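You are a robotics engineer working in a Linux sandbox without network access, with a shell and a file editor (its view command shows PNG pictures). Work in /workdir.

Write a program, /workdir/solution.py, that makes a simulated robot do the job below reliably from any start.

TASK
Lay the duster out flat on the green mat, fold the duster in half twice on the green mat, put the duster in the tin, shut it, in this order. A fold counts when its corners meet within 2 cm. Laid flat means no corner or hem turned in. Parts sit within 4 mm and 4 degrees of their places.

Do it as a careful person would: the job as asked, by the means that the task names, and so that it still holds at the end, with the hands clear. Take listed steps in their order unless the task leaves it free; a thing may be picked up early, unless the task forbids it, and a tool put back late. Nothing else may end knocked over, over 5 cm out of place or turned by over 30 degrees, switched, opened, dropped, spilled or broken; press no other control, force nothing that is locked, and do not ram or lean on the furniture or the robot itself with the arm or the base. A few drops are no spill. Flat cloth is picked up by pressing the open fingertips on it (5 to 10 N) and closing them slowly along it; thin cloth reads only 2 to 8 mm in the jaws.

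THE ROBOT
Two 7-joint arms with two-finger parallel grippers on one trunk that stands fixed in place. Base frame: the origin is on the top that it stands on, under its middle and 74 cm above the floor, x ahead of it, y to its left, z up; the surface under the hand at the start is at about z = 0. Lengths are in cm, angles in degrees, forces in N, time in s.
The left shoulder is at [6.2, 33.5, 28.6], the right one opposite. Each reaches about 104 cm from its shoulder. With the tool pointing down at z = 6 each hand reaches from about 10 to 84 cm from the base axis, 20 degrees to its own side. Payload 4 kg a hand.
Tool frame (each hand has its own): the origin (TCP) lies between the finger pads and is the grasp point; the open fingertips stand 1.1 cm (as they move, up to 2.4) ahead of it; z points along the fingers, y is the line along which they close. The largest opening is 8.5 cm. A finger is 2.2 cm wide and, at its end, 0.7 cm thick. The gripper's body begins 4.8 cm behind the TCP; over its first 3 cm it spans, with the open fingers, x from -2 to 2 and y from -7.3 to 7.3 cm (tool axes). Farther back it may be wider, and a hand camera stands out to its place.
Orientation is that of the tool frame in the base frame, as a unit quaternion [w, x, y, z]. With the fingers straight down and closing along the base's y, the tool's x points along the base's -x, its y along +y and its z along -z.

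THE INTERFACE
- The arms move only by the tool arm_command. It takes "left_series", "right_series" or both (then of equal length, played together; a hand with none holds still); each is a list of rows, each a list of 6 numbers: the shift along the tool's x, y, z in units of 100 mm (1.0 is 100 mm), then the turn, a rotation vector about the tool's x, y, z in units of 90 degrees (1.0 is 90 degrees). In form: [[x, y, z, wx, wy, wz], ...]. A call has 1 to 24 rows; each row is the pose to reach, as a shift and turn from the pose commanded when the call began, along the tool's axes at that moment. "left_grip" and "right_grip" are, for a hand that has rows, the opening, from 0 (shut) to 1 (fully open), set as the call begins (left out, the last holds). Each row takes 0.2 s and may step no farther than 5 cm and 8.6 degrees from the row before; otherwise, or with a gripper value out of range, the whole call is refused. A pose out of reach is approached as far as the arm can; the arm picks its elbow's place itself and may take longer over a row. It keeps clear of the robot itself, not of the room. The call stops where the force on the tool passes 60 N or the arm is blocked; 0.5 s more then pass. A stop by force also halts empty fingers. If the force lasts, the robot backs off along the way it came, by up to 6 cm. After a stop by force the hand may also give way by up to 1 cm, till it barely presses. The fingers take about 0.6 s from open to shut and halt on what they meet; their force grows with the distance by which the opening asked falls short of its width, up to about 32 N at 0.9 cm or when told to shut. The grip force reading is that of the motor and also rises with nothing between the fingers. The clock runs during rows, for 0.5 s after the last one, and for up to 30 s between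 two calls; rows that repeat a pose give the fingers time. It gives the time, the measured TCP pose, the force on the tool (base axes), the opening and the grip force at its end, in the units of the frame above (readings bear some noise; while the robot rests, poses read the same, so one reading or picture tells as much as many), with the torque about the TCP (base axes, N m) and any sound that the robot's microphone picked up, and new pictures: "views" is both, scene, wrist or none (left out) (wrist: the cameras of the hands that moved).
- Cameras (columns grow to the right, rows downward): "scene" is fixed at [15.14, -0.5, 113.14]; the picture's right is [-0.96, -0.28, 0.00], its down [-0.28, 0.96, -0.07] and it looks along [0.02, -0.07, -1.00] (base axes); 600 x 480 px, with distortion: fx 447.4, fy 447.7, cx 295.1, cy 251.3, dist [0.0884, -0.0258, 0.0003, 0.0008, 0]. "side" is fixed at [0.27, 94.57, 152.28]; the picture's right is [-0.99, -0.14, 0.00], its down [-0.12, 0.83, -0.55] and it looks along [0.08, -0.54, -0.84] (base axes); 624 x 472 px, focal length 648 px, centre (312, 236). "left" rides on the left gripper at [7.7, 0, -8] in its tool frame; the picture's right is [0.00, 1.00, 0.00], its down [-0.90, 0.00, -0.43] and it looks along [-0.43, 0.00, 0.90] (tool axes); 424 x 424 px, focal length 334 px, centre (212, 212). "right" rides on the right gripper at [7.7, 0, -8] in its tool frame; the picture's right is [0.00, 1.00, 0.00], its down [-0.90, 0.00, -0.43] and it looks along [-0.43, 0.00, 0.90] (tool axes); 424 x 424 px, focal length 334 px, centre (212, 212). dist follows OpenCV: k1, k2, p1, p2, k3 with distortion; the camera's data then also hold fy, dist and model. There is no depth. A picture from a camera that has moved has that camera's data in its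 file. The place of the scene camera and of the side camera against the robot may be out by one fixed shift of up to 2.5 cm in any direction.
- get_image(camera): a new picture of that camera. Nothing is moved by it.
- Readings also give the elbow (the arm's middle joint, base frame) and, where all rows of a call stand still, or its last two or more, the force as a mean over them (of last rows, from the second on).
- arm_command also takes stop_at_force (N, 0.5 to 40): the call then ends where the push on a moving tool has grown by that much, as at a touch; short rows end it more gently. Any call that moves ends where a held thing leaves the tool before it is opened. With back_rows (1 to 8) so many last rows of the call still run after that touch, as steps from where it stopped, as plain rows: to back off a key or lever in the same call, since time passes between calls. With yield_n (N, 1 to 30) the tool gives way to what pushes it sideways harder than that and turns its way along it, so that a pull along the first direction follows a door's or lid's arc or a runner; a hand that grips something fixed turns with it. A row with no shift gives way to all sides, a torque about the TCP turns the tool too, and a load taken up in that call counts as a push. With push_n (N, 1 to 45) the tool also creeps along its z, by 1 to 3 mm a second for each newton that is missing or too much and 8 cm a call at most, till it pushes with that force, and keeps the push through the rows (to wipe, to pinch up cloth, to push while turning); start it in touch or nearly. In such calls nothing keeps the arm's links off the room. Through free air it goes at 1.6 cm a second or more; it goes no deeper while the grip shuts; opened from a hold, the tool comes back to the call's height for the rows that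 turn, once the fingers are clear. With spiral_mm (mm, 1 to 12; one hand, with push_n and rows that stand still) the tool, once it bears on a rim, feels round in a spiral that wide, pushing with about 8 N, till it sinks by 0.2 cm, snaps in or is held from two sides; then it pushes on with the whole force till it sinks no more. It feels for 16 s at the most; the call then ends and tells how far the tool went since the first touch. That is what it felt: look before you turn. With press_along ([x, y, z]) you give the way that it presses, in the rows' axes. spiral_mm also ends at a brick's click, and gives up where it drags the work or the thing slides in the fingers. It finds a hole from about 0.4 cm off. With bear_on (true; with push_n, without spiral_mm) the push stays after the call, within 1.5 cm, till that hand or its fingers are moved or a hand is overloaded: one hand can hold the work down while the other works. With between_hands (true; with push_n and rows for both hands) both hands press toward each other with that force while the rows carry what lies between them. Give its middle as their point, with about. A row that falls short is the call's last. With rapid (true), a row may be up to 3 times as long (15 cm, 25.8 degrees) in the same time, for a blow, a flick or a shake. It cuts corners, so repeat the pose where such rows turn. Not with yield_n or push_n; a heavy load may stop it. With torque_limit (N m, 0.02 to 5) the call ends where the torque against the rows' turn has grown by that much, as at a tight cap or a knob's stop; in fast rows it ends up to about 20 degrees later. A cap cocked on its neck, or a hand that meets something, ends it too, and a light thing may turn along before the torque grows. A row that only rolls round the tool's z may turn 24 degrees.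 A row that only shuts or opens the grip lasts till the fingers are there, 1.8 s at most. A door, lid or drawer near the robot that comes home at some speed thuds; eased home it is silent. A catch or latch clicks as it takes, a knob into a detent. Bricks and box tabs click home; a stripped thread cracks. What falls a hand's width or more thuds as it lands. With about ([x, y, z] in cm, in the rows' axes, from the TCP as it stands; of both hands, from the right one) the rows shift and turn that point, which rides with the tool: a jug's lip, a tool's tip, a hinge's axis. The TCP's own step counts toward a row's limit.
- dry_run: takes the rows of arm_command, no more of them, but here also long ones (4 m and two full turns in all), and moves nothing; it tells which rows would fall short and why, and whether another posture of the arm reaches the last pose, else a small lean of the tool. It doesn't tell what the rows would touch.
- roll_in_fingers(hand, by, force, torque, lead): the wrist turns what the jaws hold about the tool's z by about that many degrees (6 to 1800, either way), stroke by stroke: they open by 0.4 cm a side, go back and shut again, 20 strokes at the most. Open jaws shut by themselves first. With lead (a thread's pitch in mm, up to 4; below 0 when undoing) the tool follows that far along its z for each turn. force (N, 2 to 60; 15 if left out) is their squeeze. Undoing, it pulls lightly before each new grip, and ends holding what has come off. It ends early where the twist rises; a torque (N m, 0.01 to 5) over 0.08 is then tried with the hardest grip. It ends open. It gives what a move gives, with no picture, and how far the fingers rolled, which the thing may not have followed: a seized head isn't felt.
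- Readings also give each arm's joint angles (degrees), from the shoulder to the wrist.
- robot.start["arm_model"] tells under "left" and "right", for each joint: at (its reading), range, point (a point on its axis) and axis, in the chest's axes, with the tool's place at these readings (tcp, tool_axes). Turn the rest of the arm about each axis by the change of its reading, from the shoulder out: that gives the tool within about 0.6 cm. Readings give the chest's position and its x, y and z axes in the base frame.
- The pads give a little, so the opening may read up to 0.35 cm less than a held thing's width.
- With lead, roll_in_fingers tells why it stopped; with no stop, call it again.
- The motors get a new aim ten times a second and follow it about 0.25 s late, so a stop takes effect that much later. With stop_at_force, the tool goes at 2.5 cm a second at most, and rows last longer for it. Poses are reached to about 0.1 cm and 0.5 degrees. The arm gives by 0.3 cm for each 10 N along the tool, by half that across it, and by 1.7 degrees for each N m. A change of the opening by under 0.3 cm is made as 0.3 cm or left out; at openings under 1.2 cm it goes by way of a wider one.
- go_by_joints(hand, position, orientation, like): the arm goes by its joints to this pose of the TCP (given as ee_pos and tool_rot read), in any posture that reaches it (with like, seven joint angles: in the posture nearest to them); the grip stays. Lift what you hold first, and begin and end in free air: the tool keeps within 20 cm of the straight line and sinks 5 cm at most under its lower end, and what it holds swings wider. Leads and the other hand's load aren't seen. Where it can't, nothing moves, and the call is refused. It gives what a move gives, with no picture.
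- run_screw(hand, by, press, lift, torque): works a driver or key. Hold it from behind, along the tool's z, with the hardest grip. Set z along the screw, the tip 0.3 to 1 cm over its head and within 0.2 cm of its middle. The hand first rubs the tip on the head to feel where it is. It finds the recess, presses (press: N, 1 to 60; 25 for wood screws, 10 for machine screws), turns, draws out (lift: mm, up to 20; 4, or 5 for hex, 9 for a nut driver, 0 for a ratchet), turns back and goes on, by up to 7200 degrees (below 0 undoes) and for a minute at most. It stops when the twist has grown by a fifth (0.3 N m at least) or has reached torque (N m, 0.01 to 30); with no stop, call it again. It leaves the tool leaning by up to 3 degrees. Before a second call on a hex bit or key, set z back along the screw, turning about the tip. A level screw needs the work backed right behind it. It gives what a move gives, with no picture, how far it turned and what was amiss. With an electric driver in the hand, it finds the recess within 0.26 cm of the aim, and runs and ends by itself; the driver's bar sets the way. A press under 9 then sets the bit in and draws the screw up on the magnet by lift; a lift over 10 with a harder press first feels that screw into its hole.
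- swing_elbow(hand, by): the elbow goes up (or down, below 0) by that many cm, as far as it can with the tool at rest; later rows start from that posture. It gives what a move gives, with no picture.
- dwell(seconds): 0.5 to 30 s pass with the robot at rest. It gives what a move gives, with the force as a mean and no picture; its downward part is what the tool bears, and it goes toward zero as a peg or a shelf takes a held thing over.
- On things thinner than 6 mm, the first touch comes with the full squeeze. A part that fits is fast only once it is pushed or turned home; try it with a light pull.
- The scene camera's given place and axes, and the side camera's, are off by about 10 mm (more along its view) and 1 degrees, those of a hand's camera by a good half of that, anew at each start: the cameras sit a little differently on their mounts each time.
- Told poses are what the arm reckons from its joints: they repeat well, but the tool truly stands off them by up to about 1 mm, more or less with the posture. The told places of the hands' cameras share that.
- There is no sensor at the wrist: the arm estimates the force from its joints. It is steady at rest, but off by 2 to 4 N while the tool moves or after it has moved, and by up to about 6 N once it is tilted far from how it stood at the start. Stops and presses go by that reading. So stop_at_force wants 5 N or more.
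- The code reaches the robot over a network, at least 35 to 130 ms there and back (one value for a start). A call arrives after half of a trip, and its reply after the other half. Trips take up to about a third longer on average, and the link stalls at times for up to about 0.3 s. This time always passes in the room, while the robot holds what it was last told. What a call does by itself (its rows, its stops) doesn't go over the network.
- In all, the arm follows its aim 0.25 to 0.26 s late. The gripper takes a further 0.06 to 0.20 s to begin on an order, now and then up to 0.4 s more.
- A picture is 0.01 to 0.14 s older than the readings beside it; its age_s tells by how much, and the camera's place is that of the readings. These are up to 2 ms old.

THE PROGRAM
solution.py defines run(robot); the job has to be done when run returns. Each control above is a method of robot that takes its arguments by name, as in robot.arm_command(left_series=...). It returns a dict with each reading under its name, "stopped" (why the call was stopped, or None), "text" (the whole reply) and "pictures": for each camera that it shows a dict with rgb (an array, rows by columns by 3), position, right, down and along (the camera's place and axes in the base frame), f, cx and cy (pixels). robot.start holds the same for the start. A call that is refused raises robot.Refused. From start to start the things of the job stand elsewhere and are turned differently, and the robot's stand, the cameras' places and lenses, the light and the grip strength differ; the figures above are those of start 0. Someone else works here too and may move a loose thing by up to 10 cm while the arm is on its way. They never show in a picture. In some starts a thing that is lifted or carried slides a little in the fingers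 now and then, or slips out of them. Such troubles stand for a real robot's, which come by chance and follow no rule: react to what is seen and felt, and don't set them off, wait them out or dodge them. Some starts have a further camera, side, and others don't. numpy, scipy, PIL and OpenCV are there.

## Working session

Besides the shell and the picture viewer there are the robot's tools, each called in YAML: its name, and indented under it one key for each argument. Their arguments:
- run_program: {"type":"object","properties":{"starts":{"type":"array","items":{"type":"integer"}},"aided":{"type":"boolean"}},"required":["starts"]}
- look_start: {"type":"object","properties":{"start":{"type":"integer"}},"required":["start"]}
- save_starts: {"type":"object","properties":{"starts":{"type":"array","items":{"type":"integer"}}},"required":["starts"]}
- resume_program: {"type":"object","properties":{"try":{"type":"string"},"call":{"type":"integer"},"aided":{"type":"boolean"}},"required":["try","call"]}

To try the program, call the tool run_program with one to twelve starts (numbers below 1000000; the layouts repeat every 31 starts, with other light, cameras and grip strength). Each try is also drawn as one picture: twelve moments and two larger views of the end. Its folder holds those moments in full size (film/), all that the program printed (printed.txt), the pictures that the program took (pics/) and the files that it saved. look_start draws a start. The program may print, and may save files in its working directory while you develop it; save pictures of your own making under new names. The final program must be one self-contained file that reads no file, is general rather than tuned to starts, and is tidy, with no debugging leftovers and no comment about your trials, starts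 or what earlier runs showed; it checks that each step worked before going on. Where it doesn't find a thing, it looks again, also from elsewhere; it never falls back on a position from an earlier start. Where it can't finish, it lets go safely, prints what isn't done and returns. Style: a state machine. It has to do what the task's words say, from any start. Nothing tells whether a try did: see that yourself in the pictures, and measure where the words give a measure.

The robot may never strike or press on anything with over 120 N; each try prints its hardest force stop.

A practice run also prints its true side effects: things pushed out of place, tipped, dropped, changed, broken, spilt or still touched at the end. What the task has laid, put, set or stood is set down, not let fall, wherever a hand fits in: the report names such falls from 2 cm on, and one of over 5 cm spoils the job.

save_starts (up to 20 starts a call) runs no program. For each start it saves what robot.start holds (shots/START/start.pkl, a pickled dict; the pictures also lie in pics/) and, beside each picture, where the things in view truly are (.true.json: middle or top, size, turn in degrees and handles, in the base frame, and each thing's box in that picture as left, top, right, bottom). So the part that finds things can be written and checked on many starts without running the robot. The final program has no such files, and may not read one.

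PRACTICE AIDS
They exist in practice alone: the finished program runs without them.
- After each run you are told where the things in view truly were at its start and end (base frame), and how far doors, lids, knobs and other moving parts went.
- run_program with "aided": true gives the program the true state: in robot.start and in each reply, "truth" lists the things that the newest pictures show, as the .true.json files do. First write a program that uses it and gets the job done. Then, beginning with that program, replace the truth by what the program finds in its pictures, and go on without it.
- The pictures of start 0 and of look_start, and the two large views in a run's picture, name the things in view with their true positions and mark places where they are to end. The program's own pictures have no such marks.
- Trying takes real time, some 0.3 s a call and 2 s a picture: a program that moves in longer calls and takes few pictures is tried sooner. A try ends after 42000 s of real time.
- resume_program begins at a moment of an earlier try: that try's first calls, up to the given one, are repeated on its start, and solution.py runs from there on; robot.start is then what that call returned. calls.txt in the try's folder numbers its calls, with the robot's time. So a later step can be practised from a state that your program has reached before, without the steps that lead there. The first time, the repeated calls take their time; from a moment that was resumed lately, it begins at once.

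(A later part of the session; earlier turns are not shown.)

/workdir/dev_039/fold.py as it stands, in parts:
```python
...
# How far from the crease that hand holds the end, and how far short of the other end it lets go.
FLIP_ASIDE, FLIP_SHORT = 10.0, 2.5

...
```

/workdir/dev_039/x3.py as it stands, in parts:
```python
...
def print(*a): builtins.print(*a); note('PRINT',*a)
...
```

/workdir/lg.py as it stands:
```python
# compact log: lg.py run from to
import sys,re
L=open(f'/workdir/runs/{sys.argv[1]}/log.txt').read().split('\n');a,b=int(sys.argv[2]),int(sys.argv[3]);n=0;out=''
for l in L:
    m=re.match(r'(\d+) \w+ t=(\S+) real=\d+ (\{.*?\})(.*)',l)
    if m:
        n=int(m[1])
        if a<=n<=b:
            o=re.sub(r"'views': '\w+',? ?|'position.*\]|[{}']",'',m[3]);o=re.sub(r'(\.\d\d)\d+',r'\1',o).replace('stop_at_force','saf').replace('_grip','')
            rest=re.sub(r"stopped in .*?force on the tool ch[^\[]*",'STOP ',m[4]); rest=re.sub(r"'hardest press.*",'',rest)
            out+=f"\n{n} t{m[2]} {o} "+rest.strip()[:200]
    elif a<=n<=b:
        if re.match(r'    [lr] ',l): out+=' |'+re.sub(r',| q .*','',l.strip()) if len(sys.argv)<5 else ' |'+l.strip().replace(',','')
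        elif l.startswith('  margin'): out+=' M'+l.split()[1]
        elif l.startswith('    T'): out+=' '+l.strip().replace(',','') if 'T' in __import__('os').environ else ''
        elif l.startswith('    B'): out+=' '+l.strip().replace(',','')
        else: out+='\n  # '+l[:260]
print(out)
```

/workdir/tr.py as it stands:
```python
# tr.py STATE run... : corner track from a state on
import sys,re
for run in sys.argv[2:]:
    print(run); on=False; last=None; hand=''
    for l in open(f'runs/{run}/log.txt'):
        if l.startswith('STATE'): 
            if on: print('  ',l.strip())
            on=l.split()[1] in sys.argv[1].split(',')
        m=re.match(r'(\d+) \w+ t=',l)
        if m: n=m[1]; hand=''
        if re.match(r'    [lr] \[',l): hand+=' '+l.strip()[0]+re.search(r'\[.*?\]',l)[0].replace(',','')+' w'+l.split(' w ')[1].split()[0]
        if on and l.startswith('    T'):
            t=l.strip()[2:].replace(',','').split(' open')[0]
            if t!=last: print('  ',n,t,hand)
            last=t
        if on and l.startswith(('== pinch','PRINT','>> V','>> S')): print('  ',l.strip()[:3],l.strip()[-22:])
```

```bash
cd /workdir; python3 tr.py fold_once,fold_twice 040_start144 040_start128 040_start126| cut -c1-190; for s in 144 128 126; do grep -A3 "^STATE fold_once" runs/040_start$s/log.txt | grep "take \[Pair" | cut -c1-200; done
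```

```text
040_start144
   114 [[7.5 -1.4 0.3] [-0.8 24.8 0.8] [25.0 33.0 0.8] [33.5 6.8 0.3]] top 1.7  r[0.55 10.31 13.65] w3.64
   ==  .6] 3.60 7.50] -> True
   126 [[6.3 -0.2 0.3] [-0.8 22.8 0.8] [24.7 32.9 0.8] [33.2 6.6 0.3]] top 2.4  l[32.33 20.92 13.68] w3.64
   ==  .2] 3.60 7.50] -> True
   135 [[14.3 3.4 2.5] [11.5 5.2 3.0] [29.9 25.8 2.5] [30.6 25.3 2.5]] top 16.2  l[28.82 23.87 17.27] w0.24 r[13.77 6.13 17.36] w0.24
   137 [[17.7 1.3 0.4] [17.9 1.3 1.1] [17.8 28.9 1.1] [17.7 29.0 0.4]] top 2.1  l[31.13 26.66 3.05] w0.24 r[31.11 3.5 3.11] w0.24
   138 [[17.7 1.3 0.4] [17.9 1.3 1.1] [17.7 28.9 1.0] [17.7 29.0 0.4]] top 1.8  l[31.04 26.66 3.09] w2.32 r[31.07 3.53 3.11] w2.32
   139 [[17.7 1.3 0.4] [17.9 1.3 1.1] [17.7 28.9 1.1] [17.7 29.0 0.4]] top 1.8  l[31.07 26.68 13.09] w2.32 r[31.09 3.48 13.18] w2.32
   >>   aside 10.0 layers 0.5
   STATE fold_twice after call 139 t 290.2
   155 [[17.7 1.3 0.4] [18.3 1.1 1.1] [17.8 28.7 1.0] [17.7 29.0 0.4]] top 1.8  l[29.04 3.35 2.86] w0.24
   156 [[17.7 1.3 0.4] [18.3 1.1 1.1] [17.8 28.7 1.0] [17.7 29.0 0.4]] top 2.1  l[28.95 3.49 3.33] w0.24
   ==  0 7.50 180.01] -> True
   157 [[17.6 1.3 0.4] [20.3 1.1 0.5] [17.8 28.6 1.2] [17.7 29.0 0.4]] top 8.6  l[28.96 5.61 8.91] w0.24
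   160 [[16.2 2.3 1.5] [18.6 2.1 3.8] [17.8 28.6 1.1] [17.7 29.0 0.4]] top 4.2  l[30.46 4.62 4.57] w0.24 r[21.77 5.63 4.88] w7.0
   163 [[16.2 2.3 1.5] [18.7 1.8 3.6] [17.8 28.6 1.1] [17.7 29.0 0.4]] top 3.8  l[30.47 4.63 4.59] w2.44
   170 [[16.2 26.6 3.7] [18.7 26.7 5.3] [17.7 28.5 0.7] [17.7 29.0 0.4]] top 5.3  r[21.95 26.05 4.22] w0.24
   171 [[16.3 27.7 2.4] [19.0 28.0 4.1] [17.6 28.5 0.7] [17.7 29.0 0.4]] top 4.1  r[21.97 26.04 4.22] w3.44
   STATE check_folds after call 172 t 361.7
040_start128
   110 [[7.4 -0.7 0.5] [-2.0 24.8 1.0] [24.1 33.5 1.1] [32.8 7.7 0.3]] top 1.6  r[0.26 10.24 13.77] w3.6
   ==  .7] 3.60 7.50] -> True
   122 [[5.0 1.3 0.5] [-1.5 21.6 0.9] [23.5 33.3 1.1] [31.7 7.1 0.3]] top 2.6  l[31.71 22.03 13.9] w3.64
   ==  .5] 3.60 7.50] -> True
   131 [[14.0 2.1 4.4] [12.2 4.1 3.6] [28.9 26.2 2.9] [28.8 24.7 2.7]] top 16.2  l[28.61 23.67 17.37] w0.24 r[13.95 6.06 17.31] w0.2
   133 [[19.5 0.2 0.8] [18.4 1.1 1.1] [17.7 28.7 1.4] [17.4 27.7 0.6]] top 2.7  l[30.91 26.37 2.97] w0.24 r[31.11 3.63 3.01] w0.2
   134 [[19.5 0.2 0.8] [18.3 1.1 1.1] [17.5 28.7 1.2] [17.3 27.6 0.5]] top 3.0  l[30.89 26.45 3.03] w2.32 r[31.06 3.63 3.06] w2.28
   135 [[19.5 0.2 0.8] [18.3 1.1 1.1] [17.5 28.7 1.2] [17.3 27.6 0.5]] top 2.5  l[30.93 26.37 13.1] w2.32 r[31.06 3.67 13.02] w2.32
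   >>   aside 10.0 layers 0.5
   STATE fold_twice after call 135 t 303.4
   151 [[19.3 0.1 0.7] [18.6 0.9 1.2] [17.5 28.5 1.2] [17.3 27.6 0.5]] top 2.2  l[28.94 2.03 2.81] w0.44
   152 [[19.3 0.1 0.7] [18.6 0.9 1.2] [17.5 28.5 1.2] [17.3 27.6 0.5]] top 2.7  l[28.85 2.13 3.28] w0.24
   ==  0 7.50 179.96] -> True
   153 [[19.3 0.2 0.9] [18.4 0.9 1.0] [17.5 28.5 1.2] [17.3 27.6 0.5]] top 8.1  l[28.85 4.27 8.93] w0.24
   156 [[18.8 1.0 2.6] [18.1 1.6 2.6] [17.5 28.5 1.2] [17.3 27.6 0.5]] top 3.6  l[30.35 3.16 4.5] w0.24 r[21.76 4.3 4.9] w7.04
   159 [[19.0 0.9 2.7] [18.2 1.5 2.6] [17.5 28.5 1.2] [17.3 27.6 0.5]] top 3.1  l[30.35 3.18 4.53] w2.44
   166 [[19.1 25.3 4.6] [18.4 25.8 3.8] [17.4 28.6 0.8] [17.3 27.7 0.4]] top 4.6  r[21.98 25.51 4.23] w0.24
   167 [[18.6 26.9 2.7] [18.3 27.3 2.3] [17.4 28.6 0.7] [17.3 27.7 0.4]] top 4.0  r[21.98 25.51 4.21] w3.44
   STATE check_folds after call 168 t 378.7
040_start126
   102 [[8.7 -0.5 0.3] [-1.0 25.1 0.7] [25.2 32.7 1.0] [33.2 7.0 0.5]] top 1.6  r[0.3 10.18 13.66] w3.65
   ==  .6] 3.60 7.50] -> True
   114 [[6.6 1.1 0.3] [-1.1 24.3 0.7] [25.2 32.7 1.0] [32.3 6.6 0.5]] top 2.4  l[32.24 21.02 13.59] w3.65
   ==  .3] 3.60 7.50] -> True
   123 [[12.4 4.9 4.2] [11.9 5.5 1.2] [29.7 26.6 2.6] [29.7 24.7 2.8]] top 15.9  l[28.62 23.76 17.28] w0.25 r[13.83 5.74 17.28] w0.21
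   125 [[19.3 0.8 1.2] [16.2 1.8 0.6] [17.5 29.5 1.3] [17.4 28.0 1.2]] top 1.9  l[30.84 26.69 3.06] w0.25 r[31.08 3.44 3.12] w0.21
   126 [[19.3 0.8 1.2] [16.2 1.8 0.6] [17.5 29.5 1.3] [17.4 28.0 1.1]] top 1.6  l[30.76 26.67 3.0] w2.32 r[31.08 3.44 3.13] w2.32
   >>   aside 10.0 layers 0.5
   STATE fold_twice after call 127 t 280.7
   143 [[19.4 0.8 1.2] [16.4 1.7 0.5] [17.4 29.4 1.3] [17.4 28.0 1.1]] top 1.7  l[29.15 2.04 2.85] w0.97
   144 [[19.4 0.8 1.2] [16.4 1.7 0.5] [17.4 29.4 1.3] [17.4 28.0 1.1]] top 2.1  l[28.96 2.18 3.23] w0.91
   ==  0 7.50 178.09] -> True
   145 [[19.6 1.4 1.9] [16.5 1.7 0.4] [17.4 29.4 1.3] [17.4 28.0 1.1]] top 8.4  l[27.8 4.45 8.96] w0.87
   148 [[18.3 2.1 2.7] [16.8 2.2 2.6] [17.4 29.3 1.3] [17.4 28.0 1.1]] top 4.1  l[29.23 3.27 4.55] w0.25 r[20.73 4.66 4.85] w6.99
   151 [[18.4 2.5 2.9] [16.9 2.7 3.2] [17.4 29.3 1.2] [17.4 28.0 1.1]] top 3.7  l[29.24 3.28 4.57] w2.36
   158 [[19.3 25.9 3.9] [17.7 26.5 3.7] [17.3 29.3 1.0] [17.2 28.0 0.8]] top 4.0  r[21.65 26.03 4.22] w0.25
   159 [[19.4 27.5 2.9] [17.7 27.9 2.6] [17.3 29.3 1.0] [17.2 28.0 0.8]] top 4.1  r[21.64 26.0 4.2] w3.44
   STATE check_folds after call 160 t 356.0
>> take [Pair(c0.1 along18 {right:Tip([3.3, 11.4] 18 q0.00) left:Tip([29.4, 20.0] 198 q0.00)} {left:[27.5, 19.4, 0.4, -161.8, 3.8, 1.2] right:[5.2, 12.0, 0.3, 18.2, 1.9, 0.6]})]
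>> take [Pair(c0.5 along20 {right:Tip([3.1, 11.3] 20 q0.00) left:Tip([28.5, 20.8] 200 q0.00)} {left:[26.7, 20.1, 0.5, -159.6, 9.4, 3.5] right:[4.9, 12.0, 0.3, 20.4, 1.9, 0.7]})]
>> take [Pair(c0.1 along19 {right:Tip([3.0, 11.2] 19 q0.00) left:Tip([29.2, 20.0] 199 q0.00)} {left:[27.3, 19.4, 0.4, -161.4, 3.8, 1.3] right:[4.9, 11.8, 0.3, 18.6, 1.9, 0.6]})]
```

```bash
cd /workdir; A=20,15,21 python3 st.py 320 5 040_start144:100-240 040_start128:100-240 040_start126:90-240 040_start140:130-260 040_start125:170-290
```

```text
(no output)
```

View /workdir/m.png

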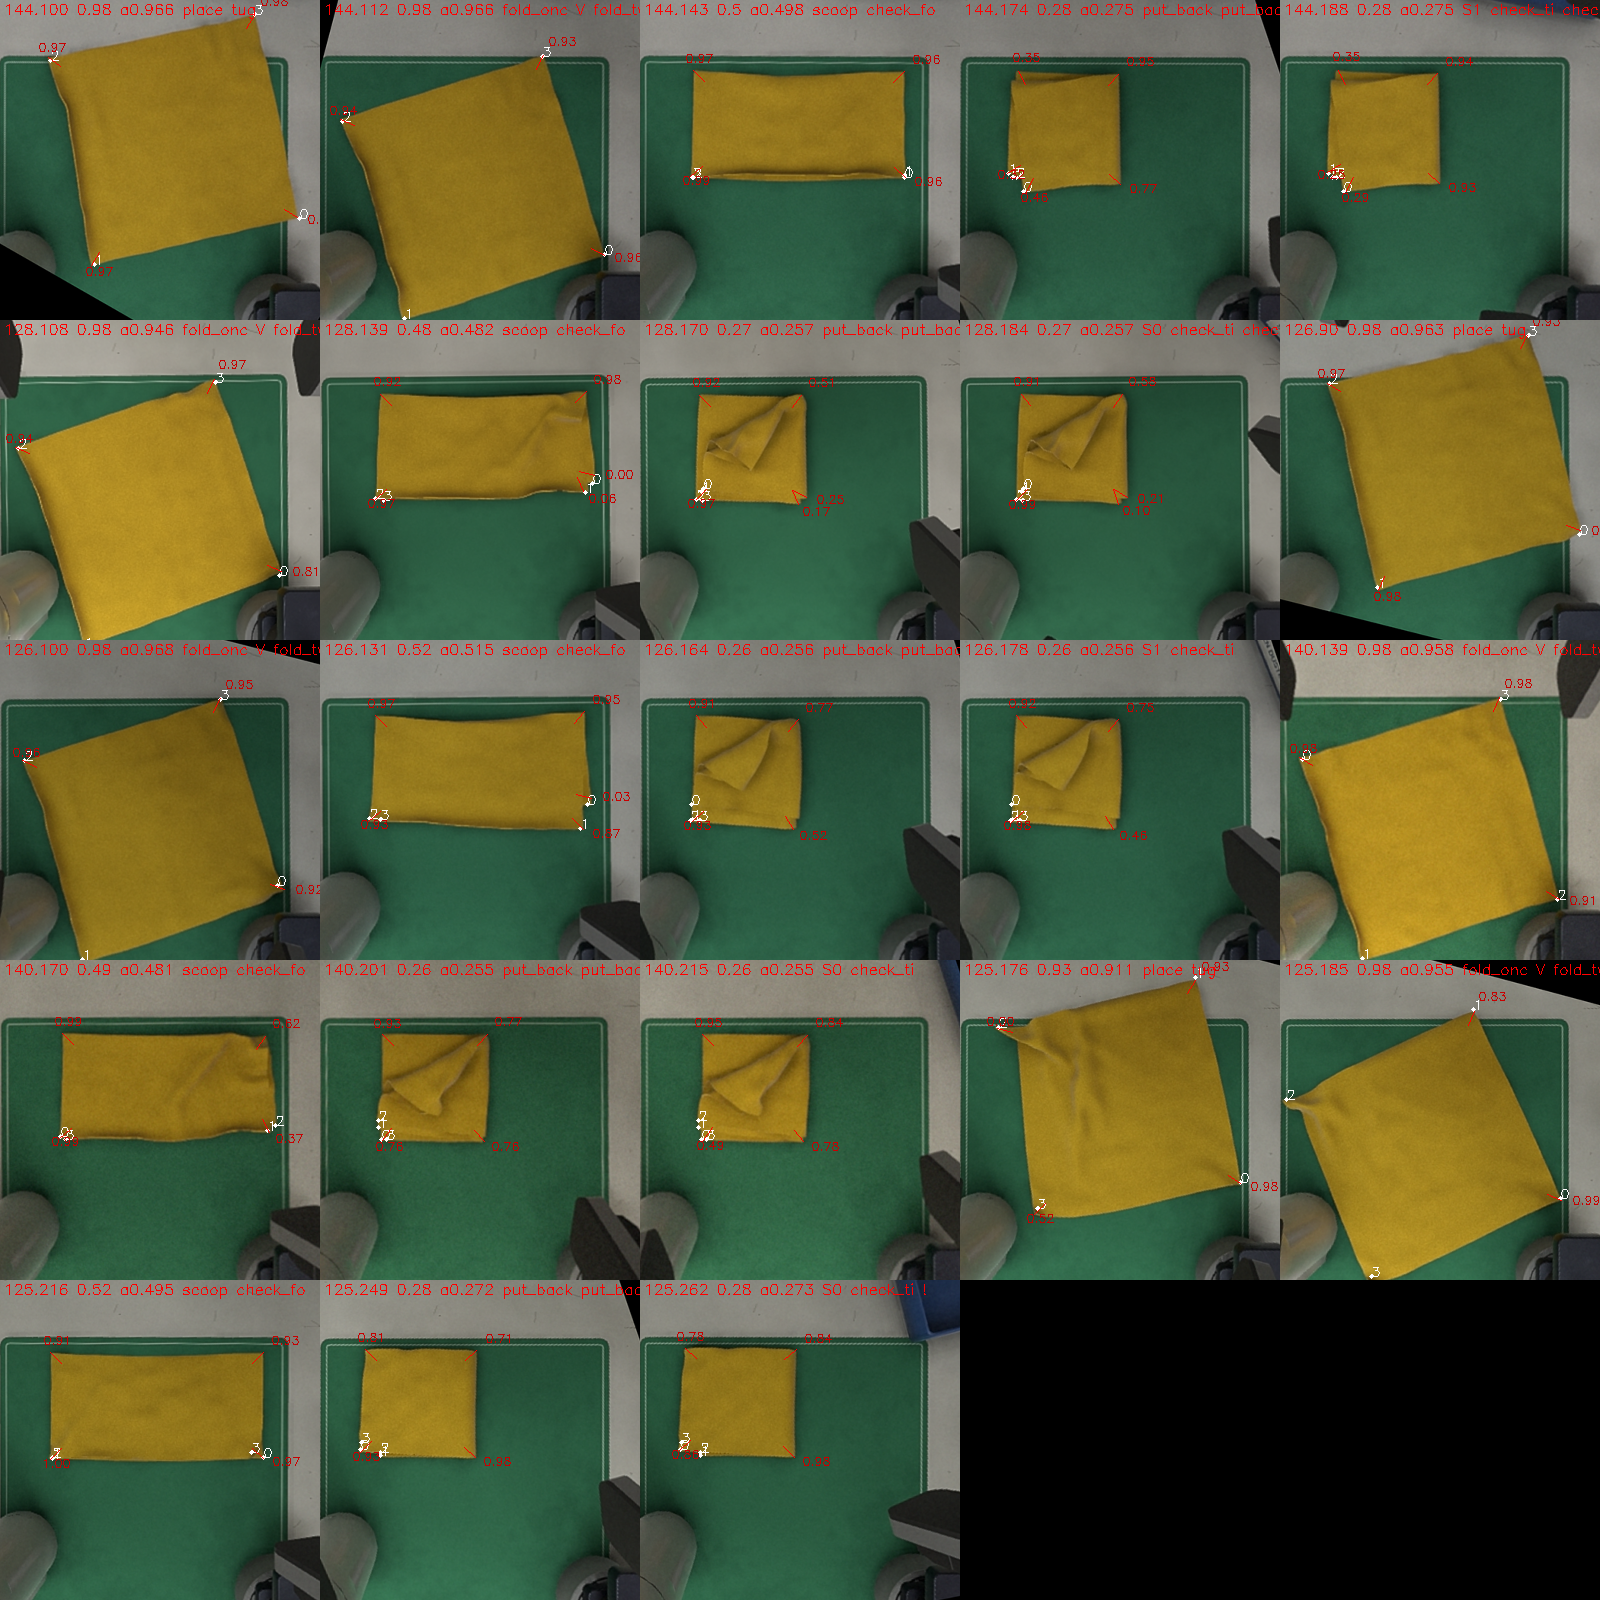

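```bash
cd /workdir; ls runs/040_start128/r1[12345]*.pkl | xargs -n1 basename | tr '\n' ' '; ls runs/040_start126/r1[012]*.pkl | xargs -n1 basename| tr '\n' ' ';  python3 c.py 5 320 040_start128 110r 122l 131lrd 040_start126 102r 114l 123lrd 040_start144 114r 126l 135lrd 040_start140 141r 153l 162lrd
```

```text
r110.pkl r122.pkl r131.pkl r133.pkl r134.pkl r135.pkl r139.pkl r142.pkl r151.pkl r152.pkl r153.pkl r156.pkl r159.pkl r100.pkl r102.pkl r114.pkl r123.pkl r125.pkl r126.pkl r127.pkl 
```

View /workdir/m.png

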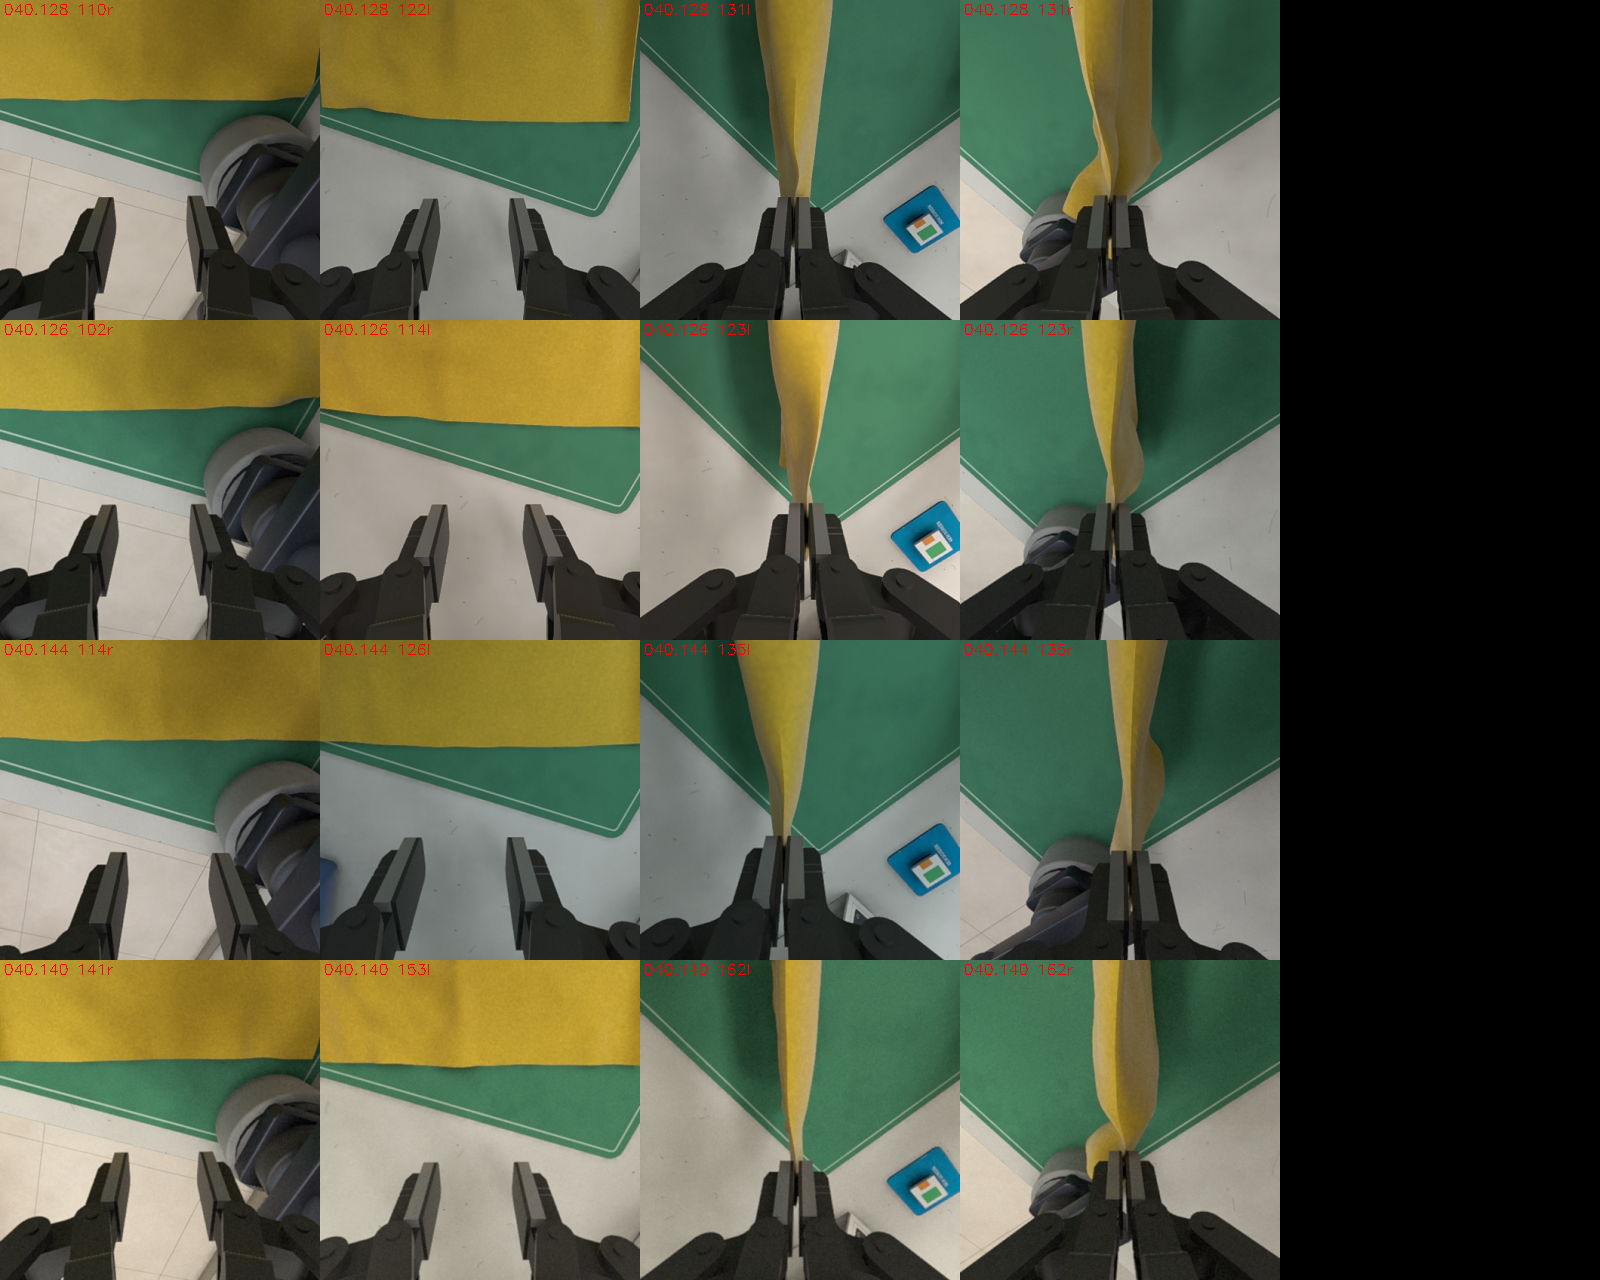

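```bash
cd /workdir; cp dev_039/fold.py dev/fold.py; sed -i 's/FLIP_ASIDE, FLIP_SHORT = 10.0, 2.5/FLIP_ASIDE, FLIP_SHORT = 10.0, 3.6/' dev/fold.py
cat > t20.py <<'E'
# near corners (lower, upper) during the scoop and flip
import sys,glob,re,ast,numpy as np
np.set_printoptions(precision=1,suppress=True,floatmode='fixed',sign=' ',linewidth=250)
for d in sorted(sum((glob.glob(f'runs/{r}_start*') for r in sys.argv[1:]),[]),key=lambda s:(s[:8],int(s.split('start')[-1]))):
    st=None; out=[]; o=None; T0=None; hand={}; mark=None; last=None; V=''
    for l in open(d+'/log.txt'):
        if l.startswith('STATE'):
            st=l.split()[1]
            if st=='put_back' and out: break
        if re.match(r'    [lr] \[',l): hand[l[4]]=(np.array(ast.literal_eval(l[6:l.index(']')+1])),float(l.split(' w ')[1].split()[0]))
        if l.startswith('    T'):
            T=np.array(ast.literal_eval(l[6:l.index(' top')]))
            if st=='fold_twice' and o is None:
                near=np.argsort(T[:,1])[:2]; o=[near[np.argmin(T[near,2])],near[np.argmax(T[near,2])]]; T0=T[o]
            if o is not None:
                x=(T[o]-T0)[:,0]
                if last is None or abs(x-last).max()>.25 or st=='check_folds' and not mark:
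                    mark=st=='check_folds'
                    if last is not None: out.append(('END' if mark else f"L{hand['l'][0][2]:.0f}w{hand['l'][1]:.2f}" if hand['l'][0][2]<20 else f"R{hand['r'][0][1]:.0f}w{hand['r'][1]:.2f}")+str(x))
                    last=x
    print(d[5:8],d[14:].ljust(3),' '.join(out))
E
python3 t20.py 039 040
```

```text
039 0   L3w0.96[ 0.0  0.3] L9w0.96[ 0.4  1.4] L4w0.96[-0.5  0.5] L14w2.44[-0.2  0.8] R27w3.44[ 0.0  1.1] END[-0.5  0.4]
039 3   L3w0.24[ 0.0  0.4] L9w0.24[ 0.5  1.7] L5w0.24[-0.4  0.7] R27w0.24[ 0.0  1.3] R27w3.44[ 0.2  1.6] END[-0.3  0.9]
039 6   L3w0.99[ 0.0  0.3] L9w0.96[ 0.5  1.6] L4w0.96[-0.2  0.6] L4w2.38[-0.2  0.9] END[-0.7  0.3]
039 7   L3w0.23[ 0.0  0.3] L9w0.23[ 0.1  1.4] L4w0.23[-0.1  0.8] R27w0.23[ 0.2  0.9] R27w3.43[-0.3  1.0] END[-0.7  0.5]
039 8   L3w0.25[ 0.0  0.4] L9w0.25[ 0.1  2.2] L5w0.25[ 0.0  1.6] L14w2.45[ 0.0  1.3] R27w0.25[-0.6  0.6] END[-1.1  0.2]
039 9   L3w0.24[ 0.0  0.4] L9w0.24[ 0.1  1.2] L4w0.24[-0.3  0.7] R27w0.24[ 0.5  1.5] R27w3.43[ 0.8  1.8] END[ 0.3  1.2]
039 10  L3w0.25[ 0.1  0.5] L9w0.25[ 1.6  2.2] L5w0.25[ 0.5  1.4] END[ 0.1  0.9]
039 12  L3w0.25[ 0.0  0.5] L9w0.25[ 1.0  1.9] L4w0.25[-0.3  0.9] L14w2.45[-0.2  1.2] END[-0.7  0.6]
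039 13  L9w0.88[ 0.3  1.5] L4w0.88[-0.5  0.9] END[-0.8  0.7]
039 14  L3w0.24[ 0.0  0.5] L9w0.24[ 0.2  1.5] L5w0.24[-0.1  1.1] L14w2.45[-0.1  0.8] R27w0.24[-0.4  1.0] END[-0.6  0.8]
039 18  L3w0.35[ 0.0  0.4] L9w0.24[ 0.7  1.6] L5w0.24[ 0.1  0.9] L5w2.43[ 0.2  1.2] R27w0.24[ 0.7  1.5] END[-0.1  0.8]
039 26  L9w0.20[ 4.9  3.3] L9w0.20[ 4.9  1.9] L4w0.20[ 2.0  2.1] R27w0.36[ 2.5  2.3] R27w3.43[ 1.5  1.4] END[ 1.7  1.5]
040 125 L3w0.28[ 0.1  0.5] L9w0.28[ 1.4  0.8] L5w0.28[ 0.8  1.0] R26w3.44[ 1.1  1.5] END[ 1.1  1.3]
040 126 L9w0.87[ 0.3  0.3] L5w0.25[ 0.6 -1.0] R26w0.25[ 1.5  0.0] END[ 1.2  0.0]
040 128 L3w0.44[-0.2  0.3] L4w0.24[-0.7 -0.2] R26w0.24[-0.4  0.1] R26w3.44[-0.9  0.0] END[-0.7  0.1]
040 129 L3w0.31[ 0.0  0.4] L9w0.28[ 0.2  1.9] L5w0.28[-0.6  0.8] L5w2.41[-0.3  1.0] R26w0.25[-0.1  1.3] R26w3.44[ 0.3  1.8] END[-0.2  1.0]
040 135 L3w0.24[ 0.0  0.5] L9w0.24[ 0.1  2.3] L5w0.24[-0.3  1.5] END[-0.6  1.0]
040 139 
040 140 L9w0.89[ 2.4  1.1] L5w0.89[ 0.4 -0.1] R25w0.23[ 0.8  0.4] R25w3.43[ 0.1  0.0] END[ 0.7  0.4]
040 141 L3w0.22[ 0.0  0.3] L9w0.22[ 0.0  1.3] L5w0.22[-0.3  0.9] L5w2.44[-0.1  1.2] R26w3.44[ 0.0  1.7] END[-0.5  0.8]
040 143 L3w0.25[ 0.0  0.3] L9w0.25[ 0.0  2.4] L5w0.25[-0.5  1.3] R26w0.25[-1.2  0.9] R26w3.44[-1.5  0.4] END[-1.3  0.7]
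040 144 L3w0.24[ 0.0  0.4] L9w0.24[-0.1  2.4] L5w0.24[-1.5  0.7] R26w3.44[-1.4  1.1] END[-1.9  0.3]
040 145 L3w0.26[ 0.0  0.3] L9w0.26[ 0.0  2.3] L4w0.26[-0.9  1.2] R26w0.23[-1.2  0.9] END[-1.3  0.7]
040 146 L3w0.25[ 0.1  0.4] L9w0.25[ 0.2  1.9] L4w0.25[-0.2  1.2] R26w3.44[ 0.2  1.9] END[-0.3  1.0]
```

```bash
cd /workdir; python3 lg.py 040_start144 143 172 | cut -c1-200; python3 c.py 5 320 040_start144 146l 155l 156l 157ls 160lrs 163lr 170rs 171r 040_start135 146l
```

```text
143 t300.5   |r [25.07 10.06 37.84] F [-1.9 0.0 1.3] w 8.48 0.0 B tin [53.1 1.8 2.5] 90.0 0 B tin lid [39.7 -37.2 1.8] -146.0 0
  # == find_duster [.] -> Outline(a0.498 open1.00 [Tip([31.6, 1.2] 137 q0.89) Tip([31.7, 28.9] -138 q0.99) Tip([17.8, 29.2] -49 q0.97) Tip([17.6, 1.0] 47 q0.91)])
  # == misfit [R([24.36, 15.13] 90.0 [27.8, 14.1] t0.0)] -> [0.52 0.25]
  # >> scoop [. R([24.36, 15.13] 90.0 [27.8, 14.1] t0.0) 10.00] M5.8
144 t303.4 right: 0.82  |r [25.08 -9.25 11.54] F [-1.4 -0.9 1.4] w 7.0 0.1 M1.4
145 t308.5 left: 0.42  |l [30.56 3.3 13.54] F [-0.2 -0.7 -0.7] w 3.64 0.2
146 t309.3   |l [30.56 3.3 13.53] F [-0.1 -0.9 -0.9] w 3.64 0.0 B tin [53.1 1.8 2.5] 90.0 0 B tin lid [39.7 -37.2 1.8] -146.0 0
  # == hover [. left [30.4, 3.3, 0.5, 90.0, 3.3, 0.0] 3.60] -> Outline(a0.138 open0.49 [Tip([31.4, 1.3] 136 q1.00)])
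  # == differs [] -> False
147 t310.9 left: 0.42  |l [30.34 3.26 3.81] F [-0.9 -0.4 0.3] w 3.64 0.1
148 t312.4 saf: 5 STOP |l [30.39 3.3 2.65] F [-0.6 -0.5 2.6] w 3.64 0.4
149 t313.3 push_n: 7.8  |l [30.39 3.3 2.64] F [-1.0 -0.1 6.5] M [0.02 -0.14 0.07] w 3.64 0.2
150 t314.5 left: np.float64(0.33), push_n: 7.8  |l [30.22 3.28 2.69] F [1.8 1.0 6.1] M [-0.16 -0.19 0.0] w 2.92 0.8
151 t315.6 left: np.float64(0.25), push_n: 7.8  |l [29.92 3.26 2.73] F [3.3 1.2 7.3] M [-0.19 0.04 0.11] w 2.2 1.8
152 t316.8 left: np.float64(0.16), push_n: 7.8  |l [29.46 3.27 2.78] F [2.3 1.8 6.8] M [-0.05 0.02 0.06] w 1.36 0.3
153 t317.9 left: 0.05, push_n: 4.3  |l [29.1 3.29 2.83] F [1.4 0.8 5.1] M [0.08 0.0 -0.02] w 0.44 1.3
154 t319.1 left: 0.0, push_n: 3.3  |l [29.04 3.35 2.86] F [0.6 -0.3 3.2] M [-0.04 0.03 0.03] w 0.24 24.9
155 t319.9   |l [29.04 3.35 2.86] F [0.5 -0.2 3.2] w 0.24 25.0 B tin [53.1 1.8 2.5] 90.0 0 B tin lid [39.7 -37.2 1.8] -146.0 0
156 t320.7   |l [28.95 3.49 3.33] F [-0.1 -0.8 0.2] w 0.24 25.1 B tin [53.1 1.8 2.5] 90.0 0 B tin lid [39.7 -37.2 1.8] -146.0 0
  # == pinch [. left [30.2, 3.3, 0.5, 90.0, 3.3, 0.0] 3.60 7.50 180.01] -> True M4.1
157 t323.3   |l [28.96 5.61 8.91] F [-0.8 0.0 0.9] w 0.24 24.7 B tin [53.1 1.8 2.5] 90.0 0 B tin lid [39.7 -37.2 1.8] -146.0 0 M3.0
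158 t328.8 saf: 15  |r [25.1 0.32 4.75] F [-1.3 -1.7 2.6] w 7.0 0.1 M0.2
159 t331.2 saf: 15  |r [24.97 4.98 4.75] F [-1.7 -1.1 1.8] w 7.0 0.1 M0.3
160 t334.1   |l [30.46 4.62 4.57] F [-0.5 0.4 1.6] w 0.24 25.1 |r [21.77 5.63 4.88] F [-0.6 -0.4 1.5] w 7.0 0.0 B tin [53.1 1.8 2.5] 90.0 0 B tin lid [39.7 -37.2 1.8] -146.0 0
161 t335.4 right: 0.52  |r [21.92 4.45 4.28] F [-0.8 -0.2 2.3] w 4.48 0.0
162 t336.5 right: 0.29  |r [22.0 3.64 3.74] F [-1.9 -0.1 2.6] w 2.52 0.1
163 t337.9 left: 0.28  |l [30.47 4.63 4.59] F [-1.1 -0.1 2.2] w 2.44 0.1 B tin [53.1 1.8 2.5] 90.0 0 B tin lid [39.7 -37.2 1.8] -146.0 0
164 t339.3   |l [33.03 9.56 14.03] F [0.8 0.2 -0.5] w 2.44 0.0
165 t340.4 right: 0.14  |r [21.97 3.09 3.31] F [-0.8 0.3 1.5] w 1.2 0.0
166 t341.6 right: 0.0  |r [21.99 2.86 2.97] F [-0.9 -0.7 2.1] w 0.24 24.2
167 t342.9   |l [33.05 9.51 18.12] F [-0.3 1.1 0.5] w 2.44 0.0
168 t350.0 hand: left,   |l [19.95 62.04 28.31] F [0.1 -0.6 0.0] w 2.44 0.1
169 t350.8   |l [20.04 61.94 28.32] F [-0.3 0.1 0.2] w 2.44 0.1 M2.5
170 t356.1   |r [21.95 26.05 4.22] F [-0.6 -1.6 1.4] w 0.24 25.2 B tin [53.1 1.8 2.5] 90.0 0 B tin lid [39.7 -37.2 1.8] -146.0 0
171 t357.7 right: 0.39  |r [21.97 26.04 4.22] F [-0.6 -1.5 1.2] w 3.44 0.1 B tin [53.1 1.8 2.5] 90.0 0 B tin lid [39.7 -37.2 1.8] -146.0 0 M4.9
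172 t361.7   |r [21.97 27.31 14.18] F [-1.2 -1.3 1.4] w 3.44 0.1
  # STATE check_folds after call 172 t 361.7 M5.3
```

View /workdir/m.png

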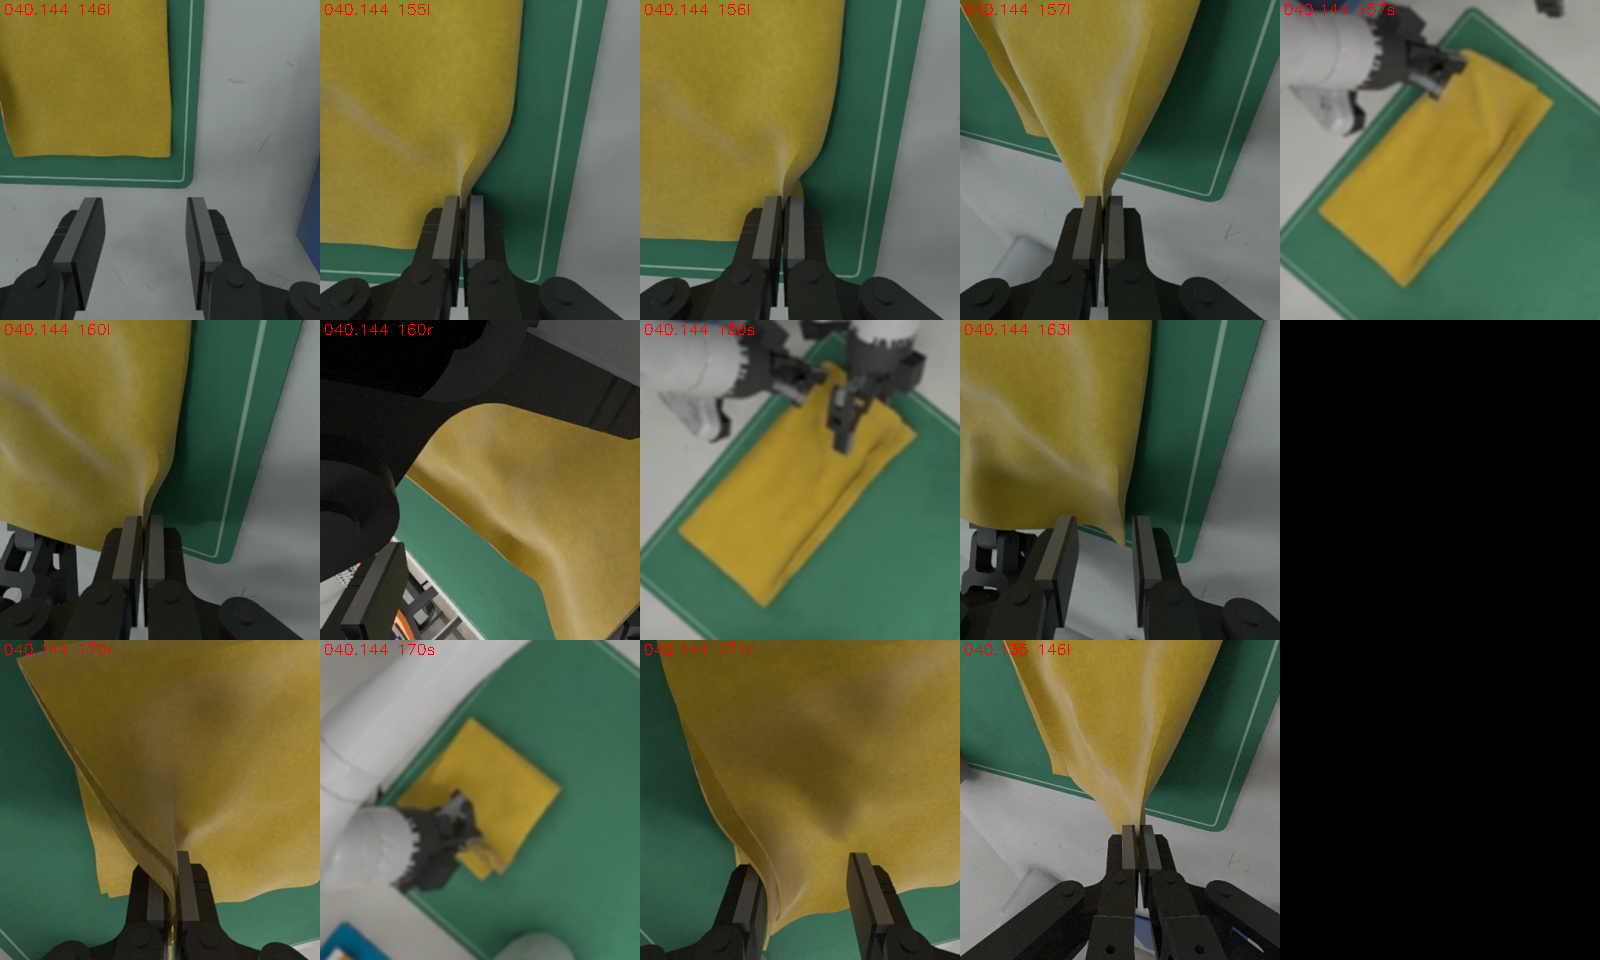

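```bash
cd /workdir; python3 lg.py 040_start143 219 275 | cut -c1-230 | grep -v "^2[0-9]* t[0-9.]* right: 1.0"
```

```text
219 t477.9   |r [32.46 -21.26 14.09] F [-1.2 1.1 -0.6] w 2.8 0.1
  # STATE check_tin after call 219 t 477.9
220 t479.0   |r [32.5 -21.32 18.22] F [-1.3 0.2 0.1] w 2.8 0.0
221 t481.6 hand: right,   |r [27.27 -17.27 26.86] F [-1.3 0.3 -0.5] w 2.8 0.0
223 t483.2   |r [27.35 -17.38 26.84] F [-0.9 1.2 -0.5] w 8.51 0.0 B tin [32.2 -17.4 2.5] -89.0 0 B tin lid [29.7 -44.0 1.8] 13.0 0
  # == follow [R([32.16, -17.32] 1.7 [18.5, 18.5] t5.0) [.]] -> 1.00
  # == lies_in_tin [. R([32.16, -17.32] 1.7 [18.5, 18.5] t5.0)] -> True
  # STATE shut after call 223 t 483.2
224 t492.7 hand: right,   |r [25.74 -46.65 23.32] F [-0.9 0.3 0.2] w 8.51 0.0
226 t494.4   |r [25.73 -46.66 23.36] F [-1.9 0.7 0.2] w 8.51 0.1 B tin [32.2 -17.4 2.5] -89.0 0 B tin lid [29.7 -44.0 1.8] 13.0 0
  # == follow [R([29.64, -44.02] 13.9 [18.4, 18.4] t1.5) [.]] -> 1.00
227 t496.4 right: 0.58  |r [29.84 -43.99 8.13] F [-1.8 0.7 0.0] w 5.04 0.1 M0.7
228 t498.9 saf: 6  |r [29.79 -43.95 4.04] F [-1.2 -0.1 0.9] w 5.04 0.1 M0.6
229 t500.8 right: 0.0  |r [29.82 -43.97 4.06] F [-1.3 0.2 1.0] w 2.83 20.9 M2.5
230 t502.4  stopped in row 5 (right hand): the held thing left the tool; the commanded pose is now the measured one |r [30.07 -41.5 10.21] F [-1.0 0.3 -0.4] w 0.0 15.1
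  # == seat_lid [. right [29.7, -44.1, 1.8, 29.7, 4.1, 2.5] [32.2, -17.3, 6.1, 17.5, 4.5, 1.6]] -> False
231 t503.9 right: 0.58  |r [30.06 -41.49 10.2] F [-1.0 -0.2 -0.4] w 5.07 0.0
232 t505.1   |r [30.02 -41.51 18.22] F [-0.5 0.4 1.0] w 5.04 0.1
  # == put_lid_on [. .] -> False
  # STATE check_tin after call 232 t 505.1 M3.7
234 t508.2   |r [27.94 -19.75 26.88] F [-1.5 1.3 -1.2] w 8.51 0.1 B tin [32.2 -17.4 2.5] -89.0 0 B tin lid [29.6 -43.9 1.8] 13.0 0
  # == follow [R([32.15, -17.37] 1.7 [18.5, 18.5] t5.0) [.]] -> 1.00
  # == lies_in_tin [. R([32.15, -17.37] 1.7 [18.5, 18.5] t5.0)] -> True
  # STATE shut after call 234 t 508.2
235 t513.5 hand: right,   |r [25.36 -46.48 23.41] F [-1.1 -0.6 -0.8] w 8.51 0.1
237 t515.2   |r [25.41 -46.48 23.33] F [-0.8 -0.3 -1.5] w 8.51 0.1 B tin [32.2 -17.4 2.5] -89.0 0 B tin lid [29.6 -43.9 1.8] 13.0 0
  # == follow [R([29.49, -43.91] 13.4 [18.4, 18.4] t1.5) [.]] -> 1.00
238 t517.4 right: 0.58  |r [29.71 -43.75 8.06] F [-1.7 0.4 0.1] w 5.04 0.1 M0.7
239 t519.7 saf: 6  |r [29.64 -43.83 4.09] F [-0.3 0.3 -0.9] w 5.04 0.1 M0.7
240 t521.1 right: 0.0  |r [29.59 -43.83 4.07] F [-0.8 0.5 0.2] w 2.83 20.7 M2.4
241 t522.7  stopped in row 6 (right hand): the held thing left the tool; the commanded pose is now the measured one |r [30.19 -38.44 10.24] F [-1.0 0.8 0.7] w 0.0 16.4
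  # == seat_lid [. right [29.4, -43.9, 1.8, 30.0, 4.1, 2.4] [32.1, -17.4, 6.1, 18.3, 4.5, 1.5]] -> False
242 t524.1 right: 0.58  |r [30.22 -38.43 10.25] F [-1.9 0.0 -0.1] w 5.04 0.0
243 t525.4   |r [30.21 -38.39 18.31] F [-1.2 -0.3 -0.1] w 5.04 0.1
  # == put_lid_on [. .] -> False
  # STATE check_tin after call 243 t 525.4
245 t528.2   |r [27.8 -19.91 26.81] F [-0.5 -0.4 -0.1] w 8.51 0.0 B tin [32.2 -17.4 2.5] -89.0 0 B tin lid [29.5 -43.4 1.8] 12.0 0
  # == follow [R([32.14, -17.37] 1.7 [18.5, 18.5] t5.0) [.]] -> 1.00
  # == lies_in_tin [. R([32.14, -17.37] 1.7 [18.5, 18.5] t5.0)] -> True
  # STATE shut after call 245 t 528.2
246 t533.7 hand: right,   |r [25.22 -46.36 23.4] F [-0.9 1.6 -0.1] w 8.51 0.1
248 t535.4   |r [25.23 -46.33 23.33] F [-1.1 1.4 -0.1] w 8.51 0.1 B tin [32.2 -17.4 2.5] -89.0 0 B tin lid [29.5 -43.4 1.8] 12.0 0
  # == follow [R([29.46, -43.42] 12.7 [18.4, 18.4] t1.5) [.]] -> 1.00
249 t537.5 right: 0.58  |r [29.63 -43.31 8.03] F [-1.2 0.7 -0.6] w 5.04 0.1 M0.7
250 t539.7 saf: 6  |r [29.6 -43.36 4.16] F [-1.8 0.2 0.4] w 5.04 0.0 M0.8
251 t541.1 right: 0.0  |r [29.67 -43.37 4.18] F [-1.7 -1.4 -0.2] w 2.83 20.8 M2.3
252 t544.5   |r [32.21 -17.26 10.38] F [-1.0 0.2 -1.6] w 2.8 21.0 M0.7
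253 t546.0 saf: 6 STOP |r [32.26 -17.28 9.36] F [-1.2 -0.3 1.0] w 2.8 21.2 M1.8
254 t549.6   |r [29.44 -43.42 5.19] F [-0.7 0.8 -1.4] w 2.8 20.4 M-0.1
255 t551.0 saf: 6 STOP |r [29.69 -43.4 4.33] F [-0.3 0.3 0.2] w 2.77 20.8
  # == seat_lid [. right [29.5, -43.5, 1.9, 29.9, 4.3, 2.7] [32.1, -17.4, 6.2, 18.9, 4.7, 1.8]] -> False M0.9
256 t552.3 right: 0.58  |r [29.68 -43.4 4.33] F [-0.5 -0.2 -0.1] w 5.01 0.1
257 t553.7   |r [29.61 -43.42 12.35] F [-0.4 0.8 0.1] w 5.01 0.0
  # == put_lid_on [. .] -> False
  # STATE check_tin after call 257 t 553.7 M2.8
259 t557.1   |r [27.64 -19.86 26.85] F [-2.0 0.1 -0.5] w 8.51 0.1 B tin [32.2 -17.4 2.5] -89.0 0 B tin lid [29.5 -43.5 1.8] 3.0 0
  # == follow [R([32.15, -17.37] 1.7 [18.5, 18.5] t5.0) [.]] -> 1.00
  # == lies_in_tin [. R([32.15, -17.37] 1.7 [18.5, 18.5] t5.0)] -> True
  # STATE shut after call 259 t 557.1
260 t562.3 hand: right,   |r [25.2 -45.89 23.37] F [-1.8 0.8 -0.1] w 8.51 0.1
262 t564.0   |r [25.2 -45.85 23.36] F [-2.1 0.7 -0.4] w 8.51 0.1 B tin [32.2 -17.4 2.5] -89.0 0 B tin lid [29.5 -43.5 1.8] 3.0 0
  # == follow [R([29.44, -43.42] 3.6 [18.4, 18.4] t1.5) [.]] -> 1.00
263 t566.0 right: 0.58  |r [29.62 -43.27 8.06] F [-2.2 -0.3 -0.4] w 5.01 0.0 M0.7
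264 t568.6 saf: 6  |r [29.57 -43.33 4.11] F [-1.9 -0.1 0.4] w 5.01 0.0 M0.7
265 t570.0 right: 0.0  |r [29.58 -43.34 4.1] F [-1.3 0.7 0.4] w 2.77 20.8 M2.3
266 t573.5   |r [32.28 -17.26 10.22] F [-1.1 -0.1 -1.8] w 2.77 19.9 M0.6
267 t575.3 saf: 6 STOP |r [32.27 -17.32 8.38] F [-2.1 0.8 0.4] w 2.77 20.6
268 t576.5 push_n: 8.2  |r [32.28 -17.32 8.38] F [-3.1 0.0 7.9] M [-0.26 -0.24 0.13] w 2.77 20.8
  # == seat_lid [. right [29.4, -43.4, 1.8, 29.8, 4.3, 2.6] [32.1, -17.4, 6.1, 27.9, 4.4, 2.4]] -> True M0.7
269 t578.3 right: 0.58  |r [32.27 -17.32 8.37] F [-1.7 0.8 -0.1] w 5.01 0.1
270 t579.7   |r [32.33 -17.29 16.09] F [0.5 0.9 -0.4] w 5.01 0.1
  # == put_lid_on [. .] -> True
272 t582.0   |r [27.88 -19.89 27.6] F [-1.1 0.2 -0.3] w 8.51 0.0 B tin [32.2 -17.4 2.5] -89.0 0 B tin lid [32.2 -17.4 6.1] 0.0 0
  # == follow [R([32.16, -17.31] 0.9 [18.4, 18.4] t5.8) [.]] -> 1.00
  # 
```

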